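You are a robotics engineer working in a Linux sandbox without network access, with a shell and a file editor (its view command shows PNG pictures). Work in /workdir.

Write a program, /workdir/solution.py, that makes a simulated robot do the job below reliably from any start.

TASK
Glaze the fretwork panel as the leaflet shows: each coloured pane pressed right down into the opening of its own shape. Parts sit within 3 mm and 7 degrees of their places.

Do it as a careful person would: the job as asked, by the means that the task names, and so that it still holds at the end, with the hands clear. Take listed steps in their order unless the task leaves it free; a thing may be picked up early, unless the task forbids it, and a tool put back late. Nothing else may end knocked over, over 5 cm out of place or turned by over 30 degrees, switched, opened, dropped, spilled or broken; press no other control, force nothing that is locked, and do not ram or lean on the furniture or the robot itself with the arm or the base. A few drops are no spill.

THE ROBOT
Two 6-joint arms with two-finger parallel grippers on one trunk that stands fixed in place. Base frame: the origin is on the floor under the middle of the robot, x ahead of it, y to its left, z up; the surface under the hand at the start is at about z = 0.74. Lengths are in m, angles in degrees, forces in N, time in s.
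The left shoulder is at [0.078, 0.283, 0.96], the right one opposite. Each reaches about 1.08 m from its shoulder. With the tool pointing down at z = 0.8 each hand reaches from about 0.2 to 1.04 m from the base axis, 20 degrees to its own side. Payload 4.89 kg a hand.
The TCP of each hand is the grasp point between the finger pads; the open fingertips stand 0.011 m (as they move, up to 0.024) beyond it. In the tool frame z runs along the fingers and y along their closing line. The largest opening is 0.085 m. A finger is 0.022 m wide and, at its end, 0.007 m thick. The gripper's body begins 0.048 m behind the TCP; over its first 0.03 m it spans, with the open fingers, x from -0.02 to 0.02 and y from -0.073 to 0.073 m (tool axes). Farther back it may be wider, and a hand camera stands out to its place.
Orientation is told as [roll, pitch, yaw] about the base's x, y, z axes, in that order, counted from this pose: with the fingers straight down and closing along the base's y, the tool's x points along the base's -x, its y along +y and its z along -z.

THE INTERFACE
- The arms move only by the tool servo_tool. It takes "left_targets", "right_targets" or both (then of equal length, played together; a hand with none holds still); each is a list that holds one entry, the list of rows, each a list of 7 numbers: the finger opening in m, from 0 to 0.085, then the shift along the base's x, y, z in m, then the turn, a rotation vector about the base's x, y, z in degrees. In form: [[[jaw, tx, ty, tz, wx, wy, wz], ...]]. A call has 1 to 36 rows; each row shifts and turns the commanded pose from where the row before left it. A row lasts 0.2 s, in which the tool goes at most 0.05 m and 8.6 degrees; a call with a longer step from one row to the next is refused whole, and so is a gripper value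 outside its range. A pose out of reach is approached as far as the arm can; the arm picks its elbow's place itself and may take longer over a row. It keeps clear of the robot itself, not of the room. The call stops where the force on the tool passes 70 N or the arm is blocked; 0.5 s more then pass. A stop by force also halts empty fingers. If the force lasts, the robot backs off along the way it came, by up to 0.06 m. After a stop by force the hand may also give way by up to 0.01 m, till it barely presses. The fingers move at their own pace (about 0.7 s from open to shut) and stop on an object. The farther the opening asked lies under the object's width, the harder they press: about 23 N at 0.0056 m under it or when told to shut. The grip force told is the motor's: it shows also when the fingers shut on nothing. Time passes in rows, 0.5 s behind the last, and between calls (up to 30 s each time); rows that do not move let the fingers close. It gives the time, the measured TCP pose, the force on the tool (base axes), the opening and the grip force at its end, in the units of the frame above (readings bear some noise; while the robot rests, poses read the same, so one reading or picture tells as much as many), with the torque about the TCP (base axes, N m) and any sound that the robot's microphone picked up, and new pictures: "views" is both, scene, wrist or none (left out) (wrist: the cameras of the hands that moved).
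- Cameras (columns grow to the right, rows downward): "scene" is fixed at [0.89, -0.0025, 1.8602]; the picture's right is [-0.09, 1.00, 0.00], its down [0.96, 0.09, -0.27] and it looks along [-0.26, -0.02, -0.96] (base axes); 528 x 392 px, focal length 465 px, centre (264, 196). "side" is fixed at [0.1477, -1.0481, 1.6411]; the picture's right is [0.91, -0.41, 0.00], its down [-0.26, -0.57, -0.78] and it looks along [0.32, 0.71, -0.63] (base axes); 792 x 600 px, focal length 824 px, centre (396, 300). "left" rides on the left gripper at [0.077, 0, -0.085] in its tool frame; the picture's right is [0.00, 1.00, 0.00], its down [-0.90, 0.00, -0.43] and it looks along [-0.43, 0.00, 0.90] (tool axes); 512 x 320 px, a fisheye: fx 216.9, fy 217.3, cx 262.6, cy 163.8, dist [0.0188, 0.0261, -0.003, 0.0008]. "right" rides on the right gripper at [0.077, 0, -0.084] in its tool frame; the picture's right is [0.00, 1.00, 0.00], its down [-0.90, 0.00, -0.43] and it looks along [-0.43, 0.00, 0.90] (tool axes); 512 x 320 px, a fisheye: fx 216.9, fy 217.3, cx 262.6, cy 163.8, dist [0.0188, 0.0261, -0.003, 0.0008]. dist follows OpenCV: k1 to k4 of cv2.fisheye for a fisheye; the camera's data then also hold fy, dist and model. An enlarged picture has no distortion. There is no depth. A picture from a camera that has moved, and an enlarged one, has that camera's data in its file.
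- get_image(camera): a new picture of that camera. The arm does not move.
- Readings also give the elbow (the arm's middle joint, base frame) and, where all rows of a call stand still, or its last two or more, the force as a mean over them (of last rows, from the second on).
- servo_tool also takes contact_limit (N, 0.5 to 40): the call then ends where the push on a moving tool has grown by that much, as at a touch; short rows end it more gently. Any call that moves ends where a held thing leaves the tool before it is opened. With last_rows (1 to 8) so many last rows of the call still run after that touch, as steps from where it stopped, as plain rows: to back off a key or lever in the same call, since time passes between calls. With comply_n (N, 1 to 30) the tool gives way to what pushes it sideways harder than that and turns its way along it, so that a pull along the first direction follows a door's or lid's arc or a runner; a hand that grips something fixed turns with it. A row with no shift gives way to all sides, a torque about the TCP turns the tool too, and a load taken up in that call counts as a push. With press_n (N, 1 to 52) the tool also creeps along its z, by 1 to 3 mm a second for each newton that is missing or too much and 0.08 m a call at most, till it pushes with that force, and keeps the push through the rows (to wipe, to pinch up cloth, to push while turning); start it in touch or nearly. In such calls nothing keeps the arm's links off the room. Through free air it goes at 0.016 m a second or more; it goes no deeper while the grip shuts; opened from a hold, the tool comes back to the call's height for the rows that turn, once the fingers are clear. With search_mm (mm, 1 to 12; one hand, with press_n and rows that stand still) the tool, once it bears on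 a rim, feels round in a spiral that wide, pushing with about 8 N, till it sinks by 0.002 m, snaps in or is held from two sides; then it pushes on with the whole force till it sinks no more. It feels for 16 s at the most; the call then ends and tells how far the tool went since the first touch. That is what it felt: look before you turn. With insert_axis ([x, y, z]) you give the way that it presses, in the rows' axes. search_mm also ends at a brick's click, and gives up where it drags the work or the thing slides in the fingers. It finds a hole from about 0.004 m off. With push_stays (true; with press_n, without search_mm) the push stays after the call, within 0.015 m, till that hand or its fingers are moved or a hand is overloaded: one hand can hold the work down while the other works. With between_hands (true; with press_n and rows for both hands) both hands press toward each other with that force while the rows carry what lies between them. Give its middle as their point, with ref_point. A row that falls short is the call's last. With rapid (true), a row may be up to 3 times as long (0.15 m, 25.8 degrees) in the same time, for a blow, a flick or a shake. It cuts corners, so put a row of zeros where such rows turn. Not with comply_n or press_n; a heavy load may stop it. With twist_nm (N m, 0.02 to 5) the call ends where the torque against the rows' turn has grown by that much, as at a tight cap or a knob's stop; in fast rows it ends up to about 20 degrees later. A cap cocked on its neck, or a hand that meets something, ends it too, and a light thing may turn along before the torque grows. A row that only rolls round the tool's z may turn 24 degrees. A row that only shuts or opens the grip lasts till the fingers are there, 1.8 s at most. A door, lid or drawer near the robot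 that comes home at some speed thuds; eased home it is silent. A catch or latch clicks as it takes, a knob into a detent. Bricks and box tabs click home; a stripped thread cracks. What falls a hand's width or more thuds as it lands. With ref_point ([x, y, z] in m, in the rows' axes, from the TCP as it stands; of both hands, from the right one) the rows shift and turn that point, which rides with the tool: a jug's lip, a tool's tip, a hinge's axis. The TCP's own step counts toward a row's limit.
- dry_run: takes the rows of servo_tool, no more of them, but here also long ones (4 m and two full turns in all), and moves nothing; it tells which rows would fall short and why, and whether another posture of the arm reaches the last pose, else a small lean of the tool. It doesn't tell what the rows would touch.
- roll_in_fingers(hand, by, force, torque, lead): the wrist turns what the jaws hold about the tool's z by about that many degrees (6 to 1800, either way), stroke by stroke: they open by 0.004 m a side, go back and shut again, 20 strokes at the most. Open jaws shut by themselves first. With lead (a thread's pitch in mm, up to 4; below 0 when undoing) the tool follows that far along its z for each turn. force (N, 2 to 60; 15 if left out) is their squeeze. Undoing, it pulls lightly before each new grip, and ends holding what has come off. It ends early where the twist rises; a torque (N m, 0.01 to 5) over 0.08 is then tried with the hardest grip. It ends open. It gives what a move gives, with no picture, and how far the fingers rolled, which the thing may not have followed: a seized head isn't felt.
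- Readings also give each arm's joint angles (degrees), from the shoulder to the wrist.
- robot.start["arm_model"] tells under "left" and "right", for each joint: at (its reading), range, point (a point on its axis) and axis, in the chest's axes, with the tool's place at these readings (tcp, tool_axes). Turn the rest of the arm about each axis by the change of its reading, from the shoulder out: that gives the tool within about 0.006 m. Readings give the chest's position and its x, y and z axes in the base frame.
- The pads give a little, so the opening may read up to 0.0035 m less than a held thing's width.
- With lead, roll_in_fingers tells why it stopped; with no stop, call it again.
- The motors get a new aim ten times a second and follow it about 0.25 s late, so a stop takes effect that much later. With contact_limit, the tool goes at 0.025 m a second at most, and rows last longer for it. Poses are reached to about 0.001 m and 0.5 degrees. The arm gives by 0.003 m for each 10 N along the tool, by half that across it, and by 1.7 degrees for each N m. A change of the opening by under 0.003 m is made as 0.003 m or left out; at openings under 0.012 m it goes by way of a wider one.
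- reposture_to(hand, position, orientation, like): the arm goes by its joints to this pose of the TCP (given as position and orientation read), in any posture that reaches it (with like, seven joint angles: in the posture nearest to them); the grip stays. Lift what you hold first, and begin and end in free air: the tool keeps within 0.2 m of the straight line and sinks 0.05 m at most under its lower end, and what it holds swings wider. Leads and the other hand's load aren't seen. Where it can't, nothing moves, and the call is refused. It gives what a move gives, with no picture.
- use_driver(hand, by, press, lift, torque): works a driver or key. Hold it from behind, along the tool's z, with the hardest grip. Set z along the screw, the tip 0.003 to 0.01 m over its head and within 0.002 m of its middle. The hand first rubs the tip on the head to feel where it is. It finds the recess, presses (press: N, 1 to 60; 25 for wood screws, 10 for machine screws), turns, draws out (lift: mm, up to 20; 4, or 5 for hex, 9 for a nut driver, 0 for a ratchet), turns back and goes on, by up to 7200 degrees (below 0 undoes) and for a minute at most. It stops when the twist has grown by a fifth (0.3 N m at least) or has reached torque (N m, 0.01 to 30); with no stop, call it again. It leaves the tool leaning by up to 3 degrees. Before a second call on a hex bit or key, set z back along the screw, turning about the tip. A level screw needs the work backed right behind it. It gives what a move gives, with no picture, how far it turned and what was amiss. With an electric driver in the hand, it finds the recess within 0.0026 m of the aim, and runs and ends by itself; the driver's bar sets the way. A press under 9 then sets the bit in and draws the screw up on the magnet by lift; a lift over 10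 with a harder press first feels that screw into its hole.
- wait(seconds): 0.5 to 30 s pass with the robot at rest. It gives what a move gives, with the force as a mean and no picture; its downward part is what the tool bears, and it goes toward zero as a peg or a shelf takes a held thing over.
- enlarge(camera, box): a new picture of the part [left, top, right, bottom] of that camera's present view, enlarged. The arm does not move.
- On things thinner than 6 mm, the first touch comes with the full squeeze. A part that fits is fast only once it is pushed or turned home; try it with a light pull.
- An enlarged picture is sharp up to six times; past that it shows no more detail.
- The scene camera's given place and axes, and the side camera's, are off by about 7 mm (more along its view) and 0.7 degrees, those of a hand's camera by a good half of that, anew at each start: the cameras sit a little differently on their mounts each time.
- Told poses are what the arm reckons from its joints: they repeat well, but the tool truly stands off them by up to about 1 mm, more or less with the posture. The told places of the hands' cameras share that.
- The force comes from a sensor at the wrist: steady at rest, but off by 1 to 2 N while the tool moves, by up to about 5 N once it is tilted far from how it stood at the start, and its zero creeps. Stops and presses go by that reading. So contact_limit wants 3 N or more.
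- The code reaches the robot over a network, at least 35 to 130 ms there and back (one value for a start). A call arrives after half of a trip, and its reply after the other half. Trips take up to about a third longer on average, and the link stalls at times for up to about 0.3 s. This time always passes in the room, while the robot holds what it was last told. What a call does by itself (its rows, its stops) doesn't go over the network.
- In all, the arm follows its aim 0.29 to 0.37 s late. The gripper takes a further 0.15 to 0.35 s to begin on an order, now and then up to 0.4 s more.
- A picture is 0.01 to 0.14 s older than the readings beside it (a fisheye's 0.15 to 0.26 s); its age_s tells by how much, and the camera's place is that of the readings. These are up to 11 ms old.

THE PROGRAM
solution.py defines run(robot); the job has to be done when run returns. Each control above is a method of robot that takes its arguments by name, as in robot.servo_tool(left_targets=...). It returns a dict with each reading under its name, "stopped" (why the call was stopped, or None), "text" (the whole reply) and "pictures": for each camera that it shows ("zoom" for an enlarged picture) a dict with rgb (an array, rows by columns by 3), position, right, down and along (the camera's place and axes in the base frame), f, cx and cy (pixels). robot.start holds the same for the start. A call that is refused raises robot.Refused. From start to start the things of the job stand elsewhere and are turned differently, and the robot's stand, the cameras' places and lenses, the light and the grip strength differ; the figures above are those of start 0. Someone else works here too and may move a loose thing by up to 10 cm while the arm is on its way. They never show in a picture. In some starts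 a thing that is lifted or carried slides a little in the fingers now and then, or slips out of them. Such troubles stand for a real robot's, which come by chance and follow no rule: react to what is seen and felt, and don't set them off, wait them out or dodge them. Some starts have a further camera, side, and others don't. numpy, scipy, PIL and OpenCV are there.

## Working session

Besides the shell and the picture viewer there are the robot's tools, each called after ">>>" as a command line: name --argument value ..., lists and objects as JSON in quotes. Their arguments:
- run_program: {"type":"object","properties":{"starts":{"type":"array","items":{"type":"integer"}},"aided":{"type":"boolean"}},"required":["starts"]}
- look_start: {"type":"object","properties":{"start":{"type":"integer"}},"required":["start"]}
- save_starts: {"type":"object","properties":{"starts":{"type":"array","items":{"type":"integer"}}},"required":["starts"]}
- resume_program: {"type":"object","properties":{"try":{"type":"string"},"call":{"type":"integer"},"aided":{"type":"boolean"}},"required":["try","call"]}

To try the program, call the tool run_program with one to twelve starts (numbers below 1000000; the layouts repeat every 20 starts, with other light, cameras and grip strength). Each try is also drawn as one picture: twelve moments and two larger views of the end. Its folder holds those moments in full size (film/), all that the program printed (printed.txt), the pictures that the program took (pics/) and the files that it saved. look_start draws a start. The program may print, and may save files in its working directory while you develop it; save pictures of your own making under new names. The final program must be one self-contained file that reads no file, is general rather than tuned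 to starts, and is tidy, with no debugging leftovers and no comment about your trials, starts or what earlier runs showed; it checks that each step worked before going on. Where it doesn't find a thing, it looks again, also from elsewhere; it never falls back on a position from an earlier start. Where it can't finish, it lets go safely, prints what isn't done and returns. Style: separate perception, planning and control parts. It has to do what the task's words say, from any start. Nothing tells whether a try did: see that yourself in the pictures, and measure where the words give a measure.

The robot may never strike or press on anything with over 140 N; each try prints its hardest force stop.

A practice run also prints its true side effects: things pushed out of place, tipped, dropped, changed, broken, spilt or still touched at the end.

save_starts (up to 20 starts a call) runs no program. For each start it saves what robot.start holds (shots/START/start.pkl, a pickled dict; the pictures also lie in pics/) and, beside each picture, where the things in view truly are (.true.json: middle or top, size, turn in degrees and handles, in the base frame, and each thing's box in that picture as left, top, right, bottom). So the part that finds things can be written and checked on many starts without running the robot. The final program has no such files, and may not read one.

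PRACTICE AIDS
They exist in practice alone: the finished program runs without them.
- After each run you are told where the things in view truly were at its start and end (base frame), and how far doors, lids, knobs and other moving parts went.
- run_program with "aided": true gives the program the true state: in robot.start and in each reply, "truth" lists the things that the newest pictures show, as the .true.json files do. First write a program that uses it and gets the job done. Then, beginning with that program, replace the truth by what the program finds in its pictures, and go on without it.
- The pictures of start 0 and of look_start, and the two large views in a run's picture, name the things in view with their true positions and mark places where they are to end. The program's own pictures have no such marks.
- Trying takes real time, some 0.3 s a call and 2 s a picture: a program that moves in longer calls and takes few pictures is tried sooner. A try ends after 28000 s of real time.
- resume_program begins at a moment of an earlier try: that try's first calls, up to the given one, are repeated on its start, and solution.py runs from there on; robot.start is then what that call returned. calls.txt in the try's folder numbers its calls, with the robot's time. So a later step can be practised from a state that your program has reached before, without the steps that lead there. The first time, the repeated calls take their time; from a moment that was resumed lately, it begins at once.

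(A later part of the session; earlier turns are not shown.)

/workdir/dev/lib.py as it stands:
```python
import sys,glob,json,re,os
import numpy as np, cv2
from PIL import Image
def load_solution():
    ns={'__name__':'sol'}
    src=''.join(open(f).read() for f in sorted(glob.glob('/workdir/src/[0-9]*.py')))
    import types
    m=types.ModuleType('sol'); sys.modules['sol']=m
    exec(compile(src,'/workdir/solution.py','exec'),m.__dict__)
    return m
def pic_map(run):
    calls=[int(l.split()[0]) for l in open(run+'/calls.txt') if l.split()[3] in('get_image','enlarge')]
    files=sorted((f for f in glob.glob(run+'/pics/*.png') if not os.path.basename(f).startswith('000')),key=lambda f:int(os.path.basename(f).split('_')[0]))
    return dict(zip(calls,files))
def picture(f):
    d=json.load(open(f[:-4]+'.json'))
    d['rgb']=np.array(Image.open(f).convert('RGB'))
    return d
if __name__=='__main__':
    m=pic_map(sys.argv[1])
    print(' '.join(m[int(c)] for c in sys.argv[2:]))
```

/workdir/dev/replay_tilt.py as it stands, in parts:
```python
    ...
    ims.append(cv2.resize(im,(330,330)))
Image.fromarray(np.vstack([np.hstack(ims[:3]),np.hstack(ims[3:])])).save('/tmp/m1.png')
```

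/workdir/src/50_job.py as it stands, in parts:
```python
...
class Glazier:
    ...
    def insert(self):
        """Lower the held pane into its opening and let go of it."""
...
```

>>> run_program --starts '[3010,3011,3012,3013,3014,3015,3016,3017,3018,3019]'

```text
start 3010: the program ran to its end; ended at 1070 s after 514 calls; force stops 0; side effects: none; picture: runs/018_start3010/film.png
truly, at the start (base frame, m): fretwork panel middle [0.664, -0.093, 0.752], turned -162.0 degrees; blue pane middle [0.725, -0.314, 0.75], turned -148.0 degrees; yellow pane middle [0.898, -0.419, 0.75], turned 20.0 degrees; teal pane middle [0.513, -0.378, 0.75], turned -81.0 degrees; pink pane middle [0.648, 0.24, 0.75], turned -128.0 degrees; teal pane middle [0.736, -0.421, 0.75], turned -58.0 degrees; pink pane middle [0.685, 0.333, 0.75], turned -24.0 degrees; blue pane middle [0.827, -0.334, 0.75], turned -2.0 degrees; yellow pane middle [0.525, -0.499, 0.75], turned 152.0 degrees; yellow pane middle [0.597, 0.14, 0.75], turned -45.0 degrees; blue pane middle [0.789, 0.244, 0.75], turned -46.0 degrees; pink pane middle [0.946, 0.192, 0.75], turned -148.0 degrees; teal pane middle [0.837, 0.123, 0.75], turned -135.0 degrees; pink pane middle [0.82, -0.561, 0.75], turned -148.0 degrees; teal pane middle [0.807, 0.341, 0.75], turned -116.0 degrees; yellow pane middle [0.727, 0.13, 0.75], turned -123.0 degrees
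truly, at the end (base frame, m): fretwork panel middle [0.664, -0.093, 0.752], turned -162.0 degrees; blue pane middle [0.734, 0.017, 0.766], turned -162.0 degrees; yellow pane middle [0.658, -0.009, 0.766], turned -162.0 degrees; teal pane middle [0.581, -0.029, 0.766], turned -163.0 degrees; pink pane middle [0.524, -0.044, 0.766], turned -163.0 degrees; teal pane middle [0.753, -0.034, 0.766], turned -163.0 degrees; pink pane middle [0.673, -0.062, 0.766], turned -163.0 degrees; blue pane middle [0.604, -0.088, 0.766], turned -162.0 degrees; yellow pane middle [0.546, -0.101, 0.766], turned -162.0 degrees; yellow pane middle [0.779, -0.102, 0.766], turned -162.0 degrees; blue pane middle [0.706, -0.102, 0.766], turned -162.0 degrees; pink pane middle [0.634, -0.138, 0.766], turned -163.0 degrees; teal pane middle [0.565, -0.159, 0.766], turned -163.0 degrees; pink pane middle [0.802, -0.139, 0.766], turned -162.0 degrees; teal pane middle [0.736, -0.155, 0.766], turned -163.0 degrees; yellow pane middle [0.668, -0.174, 0.766], turned -163.0 degrees
The pink pane of step 3: the fingers didn't shut on it.
The pink pane of step 3: stopped in row 8 (left hand): the held thing left the tool; the commanded pose is now the measured one.
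The blue pane of step 3: stopped in row 8 (left hand): the held thing left the tool; the commanded pose is now the measured one.
The yellow pane of step 3: stopped in row 5 (left hand): the held thing left the tool; the commanded pose is now the measured one.
The blue pane of step 5: stopped in row 5 (right hand): the held thing left the tool; the commanded pose is now the measured one.
All panes are pressed into their openings.

start 3011: the program ran to its end; ended at 787 s after 382 calls; force stops 0; side effects: none; picture: runs/018_start3011/film.png
truly, at the start (base frame, m): fretwork panel middle [0.757, -0.15, 0.752], turned 170.0 degrees; blue pane middle [0.74, -0.346, 0.75], turned -156.0 degrees; yellow pane middle [0.923, -0.459, 0.75], turned 59.0 degrees; teal pane middle [0.554, -0.346, 0.75], turned -94.0 degrees; pink pane middle [0.7, 0.061, 0.75], turned -79.0 degrees; teal pane middle [0.786, -0.476, 0.75], turned -102.0 degrees; pink pane middle [0.618, 0.283, 0.75], turned -37.0 degrees; blue pane middle [0.857, -0.347, 0.75], turned 114.0 degrees; yellow pane middle [0.616, -0.518, 0.75], turned -119.0 degrees; yellow pane middle [0.614, 0.089, 0.75], turned -77.0 degrees; blue pane middle [0.782, 0.202, 0.75], turned -74.0 degrees; pink pane middle [0.912, 0.185, 0.75], turned -114.0 degrees; teal pane middle [0.902, 0.046, 0.75], turned -172.0 degrees; pink pane middle [0.896, -0.561, 0.75], turned -16.0 degrees; teal pane middle [0.899, 0.307, 0.75], turned 129.0 degrees; yellow pane middle [0.787, 0.056, 0.75], turned -143.0 degrees
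truly, at the end (base frame, m): fretwork panel middle [0.757, -0.15, 0.752], turned 170.0 degrees; blue pane middle [0.872, -0.085, 0.766], turned 170.0 degrees; yellow pane middle [0.791, -0.072, 0.766], turned 170.0 degrees; teal pane middle [0.713, -0.054, 0.766], turned 169.0 degrees; pink pane middle [0.657, -0.04, 0.766], turned 169.0 degrees; teal pane middle [0.863, -0.14, 0.766], turned 170.0 degrees; pink pane middle [0.78, -0.127, 0.766], turned 169.0 degrees; blue pane middle [0.706, -0.117, 0.766], turned 170.0 degrees; yellow pane middle [0.65, -0.101, 0.766], turned 170.0 degrees; yellow pane middle [0.854, -0.211, 0.766], turned 170.0 degrees; blue pane middle [0.79, -0.178, 0.766], turned 170.0 degrees; pink pane middle [0.711, -0.175, 0.766], turned 170.0 degrees; teal pane middle [0.64, -0.163, 0.766], turned 170.0 degrees; pink pane middle [0.858, -0.255, 0.766], turned 170.0 degrees; teal pane middle [0.792, -0.238, 0.766], turned 170.0 degrees; yellow pane middle [0.722, -0.223, 0.766], turned 170.0 degrees
The yellow pane of step 3: it isn't where it was.
All panes are pressed into their openings.

start 3012: the program ran to its end; ended at 754 s after 376 calls; force stops 0; side effects: none; picture: runs/018_start3012/film.png
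truly, at the start (base frame, m): fretwork panel middle [0.647, -0.105, 0.752], turned -92.0 degrees; blue pane middle [0.675, -0.314, 0.75], turned -148.0 degrees; yellow pane middle [0.765, -0.452, 0.75], turned -102.0 degrees; teal pane middle [0.577, -0.405, 0.75], turned -98.0 degrees; pink pane middle [0.452, 0.148, 0.75], turned -116.0 degrees; teal pane middle [0.66, -0.409, 0.75], turned -84.0 degrees; pink pane middle [0.561, 0.352, 0.75], turned -66.0 degrees; blue pane middle [0.793, -0.325, 0.75], turned -33.0 degrees; yellow pane middle [0.501, -0.454, 0.75], turned -105.0 degrees; yellow pane middle [0.531, 0.147, 0.75], turned -63.0 degrees; blue pane middle [0.685, 0.213, 0.75], turned -68.0 degrees; pink pane middle [0.78, 0.27, 0.75], turned -139.0 degrees; teal pane middle [0.809, 0.149, 0.75], turned -156.0 degrees; pink pane middle [0.767, -0.587, 0.75], turned -151.0 degrees; teal pane middle [0.668, 0.325, 0.75], turned -136.0 degrees; yellow pane middle [0.672, 0.116, 0.75], turned -112.0 degrees
truly, at the end (base frame, m): fretwork panel middle [0.647, -0.105, 0.752], turned -92.0 degrees; blue pane middle [0.567, -0.002, 0.766], turned -92.0 degrees; yellow pane middle [0.564, -0.084, 0.766], turned -92.0 degrees; teal pane middle [0.558, -0.162, 0.766], turned -92.0 degrees; pink pane middle [0.553, -0.221, 0.766], turned -92.0 degrees; teal pane middle [0.622, -0.002, 0.766], turned -92.0 degrees; pink pane middle [0.622, -0.087, 0.766], turned -92.0 degrees; blue pane middle [0.621, -0.159, 0.766], turned -92.0 degrees; yellow pane middle [0.616, -0.219, 0.766], turned -92.0 degrees; yellow pane middle [0.695, 0.0, 0.766], turned -92.0 degrees; blue pane middle [0.669, -0.069, 0.766], turned -92.0 degrees; pink pane middle [0.68, -0.148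, 0.766], turned -92.0 degrees; teal pane middle [0.676, -0.22, 0.766], turned -92.0 degrees; pink pane middle [0.735, 0.01, 0.766], turned -92.0 degrees; teal pane middle [0.729, -0.058, 0.766], turned -92.0 degrees; yellow pane middle [0.724, -0.129, 0.766], turned -91.0 degrees
All panes are pressed into their openings.

start 3013: the program ran to its end; ended at 761 s after 388 calls; force stops 0; side effects: none; picture: runs/018_start3013/film.png
truly, at the start (base frame, m): fretwork panel middle [0.637, -0.054, 0.752], turned -90.0 degrees; blue pane middle [0.675, -0.264, 0.75], turned -148.0 degrees; yellow pane middle [0.779, -0.361, 0.75], turned -129.0 degrees; teal pane middle [0.589, -0.357, 0.75], turned -90.0 degrees; pink pane middle [0.511, 0.265, 0.75], turned -134.0 degrees; teal pane middle [0.672, -0.352, 0.75], turned -88.0 degrees; pink pane middle [0.472, 0.367, 0.75], turned -78.0 degrees; blue pane middle [0.786, -0.263, 0.75], turned -6.0 degrees; yellow pane middle [0.504, -0.451, 0.75], turned 58.0 degrees; yellow pane middle [0.508, 0.176, 0.75], turned -66.0 degrees; blue pane middle [0.663, 0.295, 0.75], turned -63.0 degrees; pink pane middle [0.864, 0.277, 0.75], turned -138.0 degrees; teal pane middle [0.763, 0.227, 0.75], turned -151.0 degrees; pink pane middle [0.737, -0.451, 0.75], turned 117.0 degrees; teal pane middle [0.758, 0.359, 0.75], turned -97.0 degrees; yellow pane middle [0.667, 0.181, 0.75], turned -118.0 degrees
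truly, at the end (base frame, m): fretwork panel middle [0.637, -0.054, 0.752], turned -90.0 degrees; blue pane middle [0.554, 0.047, 0.766], turned -90.0 degrees; yellow pane middle [0.554, -0.034, 0.766], turned -90.0 degrees; teal pane middle [0.55, -0.113, 0.766], turned -90.0 degrees; pink pane middle [0.548, -0.172, 0.766], turned -90.0 degrees; teal pane middle [0.609, 0.048, 0.766], turned -91.0 degrees; pink pane middle [0.611, -0.036, 0.766], turned -90.0 degrees; blue pane middle [0.614, -0.108, 0.766], turned -90.0 degrees; yellow pane middle [0.609, -0.168, 0.766], turned -90.0 degrees; yellow pane middle [0.682, 0.053, 0.766], turned -90.0 degrees; blue pane middle [0.658, -0.017, 0.766], turned -90.0 degrees; pink pane middle [0.67, -0.096, 0.766], turned -90.0 degrees; teal pane middle [0.671, -0.168, 0.766], turned -90.0 degrees; pink pane middle [0.723, 0.064, 0.766], turned -90.0 degrees; teal pane middle [0.718, -0.002, 0.766], turned -90.0 degrees; yellow pane middle [0.714, -0.075, 0.766], turned -90.0 degrees
The yellow pane of step 2: it isn't where it was.
All panes are pressed into their openings.

start 3014: the program ran to its end; ended at 829 s after 398 calls; force stops 0; side effects: none; picture: runs/018_start3014/film.png
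truly, at the start (base frame, m): fretwork panel middle [0.785, -0.033, 0.752], turned -93.0 degrees; blue pane middle [0.781, -0.257, 0.75], turned -138.0 degrees; yellow pane middle [1.001, -0.363, 0.75], turned 145.0 degrees; teal pane middle [0.649, -0.342, 0.75], turned -88.0 degrees; pink pane middle [0.623, 0.283, 0.75], turned -131.0 degrees; teal pane middle [0.786, -0.37, 0.75], turned -87.0 degrees; pink pane middle [0.695, 0.419, 0.75], turned -52.0 degrees; blue pane middle [0.919, -0.239, 0.75], turned -19.0 degrees; yellow pane middle [0.695, -0.475, 0.75], turned -95.0 degrees; yellow pane middle [0.573, 0.094, 0.75], turned -104.0 degrees; blue pane middle [0.788, 0.305, 0.75], turned -60.0 degrees; pink pane middle [0.888, 0.287, 0.75], turned -104.0 degrees; teal pane middle [0.91, 0.189, 0.75], turned -144.0 degrees; pink pane middle [0.877, -0.356, 0.75], turned -47.0 degrees; teal pane middle [0.789, 0.39, 0.75], turned 91.0 degrees; yellow pane middle [0.767, 0.181, 0.75], turned -118.0 degrees
truly, at the end (base frame, m): fretwork panel middle [0.785, -0.033, 0.752], turned -93.0 degrees; blue pane middle [0.707, 0.072, 0.766], turned -93.0 degrees; yellow pane middle [0.704, -0.01, 0.766], turned -93.0 degrees; teal pane middle [0.695, -0.088, 0.766], turned -93.0 degrees; pink pane middle [0.691, -0.148, 0.766], turned -93.0 degrees; teal pane middle [0.761, 0.07, 0.766], turned -93.0 degrees; pink pane middle [0.759, -0.014, 0.766], turned -93.0 degrees; blue pane middle [0.759, -0.086, 0.766], turned -93.0 degrees; yellow pane middle [0.751, -0.146, 0.766], turned -93.0 degrees; yellow pane middle [0.834, 0.071, 0.766], turned -93.0 degrees; blue pane middle [0.807, 0.003, 0.766], turned -93.0 degrees; pink pane middle [0.816, -0.076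, 0.766], turned -93.0 degrees; teal pane middle [0.814, -0.148, 0.766], turned -92.0 degrees; pink pane middle [0.876, 0.08, 0.766], turned -93.0 degrees; teal pane middle [0.868, 0.015, 0.766], turned -93.0 degrees; yellow pane middle [0.862, -0.057, 0.766], turned -93.0 degrees
All panes are pressed into their openings.

start 3015: the program ran to its end; ended at 718 s after 373 calls; force stops 0; side effects: none; picture: runs/018_start3015/film.png
truly, at the start (base frame, m): fretwork panel middle [0.576, -0.086, 0.752], turned -87.0 degrees; blue pane middle [0.625, -0.314, 0.75], turned -148.0 degrees; yellow pane middle [0.802, -0.411, 0.75], turned -78.0 degrees; teal pane middle [0.409, -0.28, 0.75], turned -91.0 degrees; pink pane middle [0.527, 0.259, 0.75], turned 62.0 degrees; teal pane middle [0.636, -0.417, 0.75], turned -78.0 degrees; pink pane middle [0.413, 0.316, 0.75], turned -77.0 degrees; blue pane middle [0.711, -0.287, 0.75], turned -3.0 degrees; yellow pane middle [0.395, -0.485, 0.75], turned -147.0 degrees; yellow pane middle [0.509, 0.139, 0.75], turned -85.0 degrees; blue pane middle [0.622, 0.224, 0.75], turned -61.0 degrees; pink pane middle [0.73, 0.27, 0.75], turned -149.0 degrees; teal pane middle [0.708, 0.157, 0.75], turned -172.0 degrees; pink pane middle [0.705, -0.498, 0.75], turned -7.0 degrees; teal pane middle [0.628, 0.327, 0.75], turned -133.0 degrees; yellow pane middle [0.626, 0.13, 0.75], turned -114.0 degrees
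truly, at the end (base frame, m): fretwork panel middle [0.576, -0.086, 0.752], turned -87.0 degrees; blue pane middle [0.487, 0.009, 0.766], turned -87.0 degrees; yellow pane middle [0.492, -0.072, 0.766], turned -87.0 degrees; teal pane middle [0.493, -0.15, 0.766], turned -87.0 degrees; pink pane middle [0.493, -0.21, 0.766], turned -87.0 degrees; teal pane middle [0.542, 0.014, 0.766], turned -87.0 degrees; pink pane middle [0.549, -0.07, 0.766], turned -87.0 degrees; blue pane middle [0.556, -0.142, 0.766], turned -87.0 degrees; yellow pane middle [0.554, -0.202, 0.766], turned -87.0 degrees; yellow pane middle [0.613, 0.023, 0.766], turned -87.0 degrees; blue pane middle [0.594, -0.048, 0.766], turned -87.0 degrees; pink pane middle [0.612, -0.126, 0.766], turned -87.0 degrees; teal pane middle [0.617, -0.198, 0.766], turned -87.0 degrees; pink pane middle [0.655, 0.036, 0.766], turned -87.0 degrees; teal pane middle [0.654, -0.032, 0.766], turned -87.0 degrees; yellow pane middle [0.654, -0.103, 0.766], turned -87.0 degrees
All panes are pressed into their openings.

start 3016: the program ran to its end; ended at 758 s after 381 calls; force stops 0; side effects: none; picture: runs/018_start3016/film.png
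truly, at the start (base frame, m): fretwork panel middle [0.701, -0.091, 0.752], turned -86.0 degrees; blue pane middle [0.725, -0.314, 0.75], turned -148.0 degrees; yellow pane middle [0.799, -0.404, 0.75], turned -108.0 degrees; teal pane middle [0.464, -0.367, 0.75], turned -61.0 degrees; pink pane middle [0.66, 0.249, 0.75], turned -134.0 degrees; teal pane middle [0.724, -0.423, 0.75], turned -91.0 degrees; pink pane middle [0.557, 0.27, 0.75], turned -84.0 degrees; blue pane middle [0.825, -0.304, 0.75], turned -20.0 degrees; yellow pane middle [0.508, -0.507, 0.75], turned -124.0 degrees; yellow pane middle [0.51, 0.091, 0.75], turned -40.0 degrees; blue pane middle [0.645, 0.141, 0.75], turned -88.0 degrees; pink pane middle [0.821, 0.247, 0.75], turned -106.0 degrees; teal pane middle [0.817, 0.15, 0.75], turned -149.0 degrees; pink pane middle [0.813, -0.529, 0.75], turned 5.0 degrees; teal pane middle [0.818, 0.351, 0.75], turned -144.0 degrees; yellow pane middle [0.73, 0.131, 0.75], turned -117.0 degrees
truly, at the end (base frame, m): fretwork panel middle [0.701, -0.091, 0.752], turned -86.0 degrees; blue pane middle [0.61, 0.003, 0.766], turned -86.0 degrees; yellow pane middle [0.617, -0.079, 0.766], turned -86.0 degrees; teal pane middle [0.619, -0.157, 0.766], turned -85.0 degrees; pink pane middle [0.621, -0.217, 0.766], turned -85.0 degrees; teal pane middle [0.666, 0.009, 0.766], turned -85.0 degrees; pink pane middle [0.673, -0.076, 0.766], turned -86.0 degrees; blue pane middle [0.682, -0.147, 0.766], turned -86.0 degrees; yellow pane middle [0.682, -0.208, 0.766], turned -86.0 degrees; yellow pane middle [0.737, 0.018, 0.766], turned -86.0 degrees; blue pane middle [0.718, -0.053, 0.766], turned -86.0 degrees; pink pane middle [0.738, -0.13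, 0.766], turned -85.0 degrees; teal pane middle [0.743, -0.201, 0.766], turned -85.0 degrees; pink pane middle [0.777, 0.033, 0.766], turned -85.0 degrees; teal pane middle [0.777, -0.034, 0.766], turned -86.0 degrees; yellow pane middle [0.779, -0.105, 0.766], turned -85.0 degrees
The yellow pane of step 4: it isn't where it was.
All panes are pressed into their openings.

start 3017: the program ran to its end; ended at 728 s after 374 calls; force stops 0; side effects: none; picture: runs/018_start3017/film.png
truly, at the start (base frame, m): fretwork panel middle [0.733, -0.081, 0.752], turned -91.0 degrees; blue pane middle [0.725, -0.292, 0.75], turned -155.0 degrees; yellow pane middle [0.892, -0.419, 0.75], turned -47.0 degrees; teal pane middle [0.547, -0.346, 0.75], turned -114.0 degrees; pink pane middle [0.548, 0.243, 0.75], turned -111.0 degrees; teal pane middle [0.727, -0.415, 0.75], turned -73.0 degrees; pink pane middle [0.624, 0.354, 0.75], turned -91.0 degrees; blue pane middle [0.845, -0.33, 0.75], turned -23.0 degrees; yellow pane middle [0.556, -0.48, 0.75], turned -122.0 degrees; yellow pane middle [0.594, 0.135, 0.75], turned -64.0 degrees; blue pane middle [0.762, 0.238, 0.75], turned -35.0 degrees; pink pane middle [0.925, 0.196, 0.75], turned -114.0 degrees; teal pane middle [0.822, 0.142, 0.75], turned -167.0 degrees; pink pane middle [0.802, -0.543, 0.75], turned -42.0 degrees; teal pane middle [0.719, 0.34, 0.75], turned 157.0 degrees; yellow pane middle [0.717, 0.131, 0.75], turned -118.0 degrees
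truly, at the end (base frame, m): fretwork panel middle [0.733, -0.081, 0.752], turned -91.0 degrees; blue pane middle [0.652, 0.021, 0.766], turned -91.0 degrees; yellow pane middle [0.65, -0.061, 0.766], turned -91.0 degrees; teal pane middle [0.645, -0.14, 0.766], turned -91.0 degrees; pink pane middle [0.641, -0.198, 0.766], turned -91.0 degrees; teal pane middle [0.706, 0.021, 0.766], turned -91.0 degrees; pink pane middle [0.707, -0.063, 0.766], turned -91.0 degrees; blue pane middle [0.709, -0.136, 0.766], turned -92.0 degrees; yellow pane middle [0.703, -0.195, 0.766], turned -91.0 degrees; yellow pane middle [0.779, 0.025, 0.766], turned -91.0 degrees; blue pane middle [0.755, -0.044, 0.766], turned -91.0 degrees; pink pane middle [0.766, -0.124, 0.766], turned -91.0 degrees; teal pane middle [0.765, -0.196, 0.766], turned -91.0 degrees; pink pane middle [0.821, 0.035, 0.766], turned -91.0 degrees; teal pane middle [0.815, -0.032, 0.766], turned -91.0 degrees; yellow pane middle [0.809, -0.103, 0.766], turned -91.0 degrees
All panes are pressed into their openings.

start 3018: the program ran to its end; ended at 773 s after 383 calls; force stops 0; side effects: none; picture: runs/018_start3018/film.png
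truly, at the start (base frame, m): fretwork panel middle [0.775, -0.135, 0.752], turned -85.0 degrees; blue pane middle [0.775, -0.348, 0.75], turned -151.0 degrees; yellow pane middle [0.99, -0.464, 0.75], turned 67.0 degrees; teal pane middle [0.563, -0.418, 0.75], turned -73.0 degrees; pink pane middle [0.593, 0.176, 0.75], turned -78.0 degrees; teal pane middle [0.778, -0.501, 0.75], turned -82.0 degrees; pink pane middle [0.65, 0.282, 0.75], turned -39.0 degrees; blue pane middle [0.907, -0.351, 0.75], turned -33.0 degrees; yellow pane middle [0.621, -0.53, 0.75], turned -86.0 degrees; yellow pane middle [0.639, 0.085, 0.75], turned -55.0 degrees; blue pane middle [0.785, 0.223, 0.75], turned -59.0 degrees; pink pane middle [0.881, 0.187, 0.75], turned 110.0 degrees; teal pane middle [0.888, 0.086, 0.75], turned -155.0 degrees; pink pane middle [0.826, -0.622, 0.75], turned -9.0 degrees; teal pane middle [0.795, 0.343, 0.75], turned -80.0 degrees; yellow pane middle [0.767, 0.082, 0.75], turned -118.0 degrees
truly, at the end (base frame, m): fretwork panel middle [0.775, -0.135, 0.752], turned -85.0 degrees; blue pane middle [0.684, -0.042, 0.766], turned -85.0 degrees; yellow pane middle [0.691, -0.123, 0.766], turned -85.0 degrees; teal pane middle [0.694, -0.2, 0.766], turned -85.0 degrees; pink pane middle [0.696, -0.26, 0.766], turned -85.0 degrees; teal pane middle [0.738, -0.034, 0.766], turned -85.0 degrees; pink pane middle [0.748, -0.12, 0.766], turned -85.0 degrees; blue pane middle [0.757, -0.191, 0.766], turned -85.0 degrees; yellow pane middle [0.757, -0.251, 0.766], turned -85.0 degrees; yellow pane middle [0.811, -0.025, 0.766], turned -85.0 degrees; blue pane middle [0.793, -0.096, 0.766], turned -85.0 degrees; pink pane middle [0.813, -0.173, 0.766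], turned -85.0 degrees; teal pane middle [0.819, -0.246, 0.766], turned -85.0 degrees; pink pane middle [0.851, -0.01, 0.766], turned -85.0 degrees; teal pane middle [0.852, -0.077, 0.766], turned -85.0 degrees; yellow pane middle [0.855, -0.149, 0.766], turned -85.0 degrees
All panes are pressed into their openings.

start 3019: the program ran to its end; ended at 776 s after 383 calls; force stops 0; side effects: none; picture: runs/018_start3019/film.png
truly, at the start (base frame, m): fretwork panel middle [0.81, -0.043, 0.752], turned -88.0 degrees; blue pane middle [0.774, -0.26, 0.75], turned -149.0 degrees; yellow pane middle [0.888, -0.345, 0.75], turned -52.0 degrees; teal pane middle [0.623, -0.318, 0.75], turned -69.0 degrees; pink pane middle [0.685, 0.258, 0.75], turned -77.0 degrees; teal pane middle [0.755, -0.361, 0.75], turned -95.0 degrees; pink pane middle [0.588, 0.369, 0.75], turned -35.0 degrees; blue pane middle [0.874, -0.263, 0.75], turned -9.0 degrees; yellow pane middle [0.578, -0.415, 0.75], turned -100.0 degrees; yellow pane middle [0.615, 0.166, 0.75], turned -80.0 degrees; blue pane middle [0.8, 0.29, 0.75], turned -73.0 degrees; pink pane middle [0.934, 0.277, 0.75], turned -131.0 degrees; teal pane middle [0.865, 0.183, 0.75], turned -180.0 degrees; pink pane middle [0.68, -0.453, 0.75], turned 13.0 degrees; teal pane middle [0.799, 0.412, 0.75], turned -147.0 degrees; yellow pane middle [0.781, 0.176, 0.75], turned -121.0 degrees
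truly, at the end (base frame, m): fretwork panel middle [0.81, -0.043, 0.752], turned -88.0 degrees; blue pane middle [0.724, 0.054, 0.766], turned -88.0 degrees; yellow pane middle [0.726, -0.028, 0.766], turned -88.0 degrees; teal pane middle [0.725, -0.105, 0.766], turned -88.0 degrees; pink pane middle [0.723, -0.164, 0.766], turned -88.0 degrees; teal pane middle [0.779, 0.058, 0.766], turned -88.0 degrees; pink pane middle [0.783, -0.027, 0.766], turned -89.0 degrees; blue pane middle [0.788, -0.099, 0.766], turned -88.0 degrees; yellow pane middle [0.785, -0.159, 0.766], turned -88.0 degrees; yellow pane middle [0.85, 0.064, 0.766], turned -88.0 degrees; blue pane middle [0.829, -0.005, 0.766], turned -88.0 degrees; pink pane middle [0.845, -0.084, 0.766], turned -88.0 degrees; teal pane middle [0.846, -0.156, 0.766], turned -88.0 degrees; pink pane middle [0.891, 0.076, 0.766], turned -89.0 degrees; teal pane middle [0.889, 0.009, 0.766], turned -88.0 degrees; yellow pane middle [0.889, -0.062, 0.766], turned -88.0 degrees
All panes are pressed into their openings.
```

```bash
cd /workdir && cat > dev/ends.py <<'EOF'
import sys; sys.path.insert(0,'dev')
from lib import *
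ims=[]
for run in sys.argv[1:]:
    m=pic_map(run); im=np.array(Image.open(m[max(m)]).convert('RGB'))
    im=cv2.resize(im,(300,300),interpolation=cv2.INTER_AREA); cv2.putText(im,run.split('start')[1],(2,14),0,0.5,(255,255,0),1); ims.append(im)
while len(ims)%5: ims.append(ims[0]*0)
Image.fromarray(np.vstack([np.hstack(ims[i:i+5]) for i in range(0,len(ims),5)])).save('/tmp/m1.png')
EOF
python dev/ends.py runs/018_*
```

```text
(no output)
```

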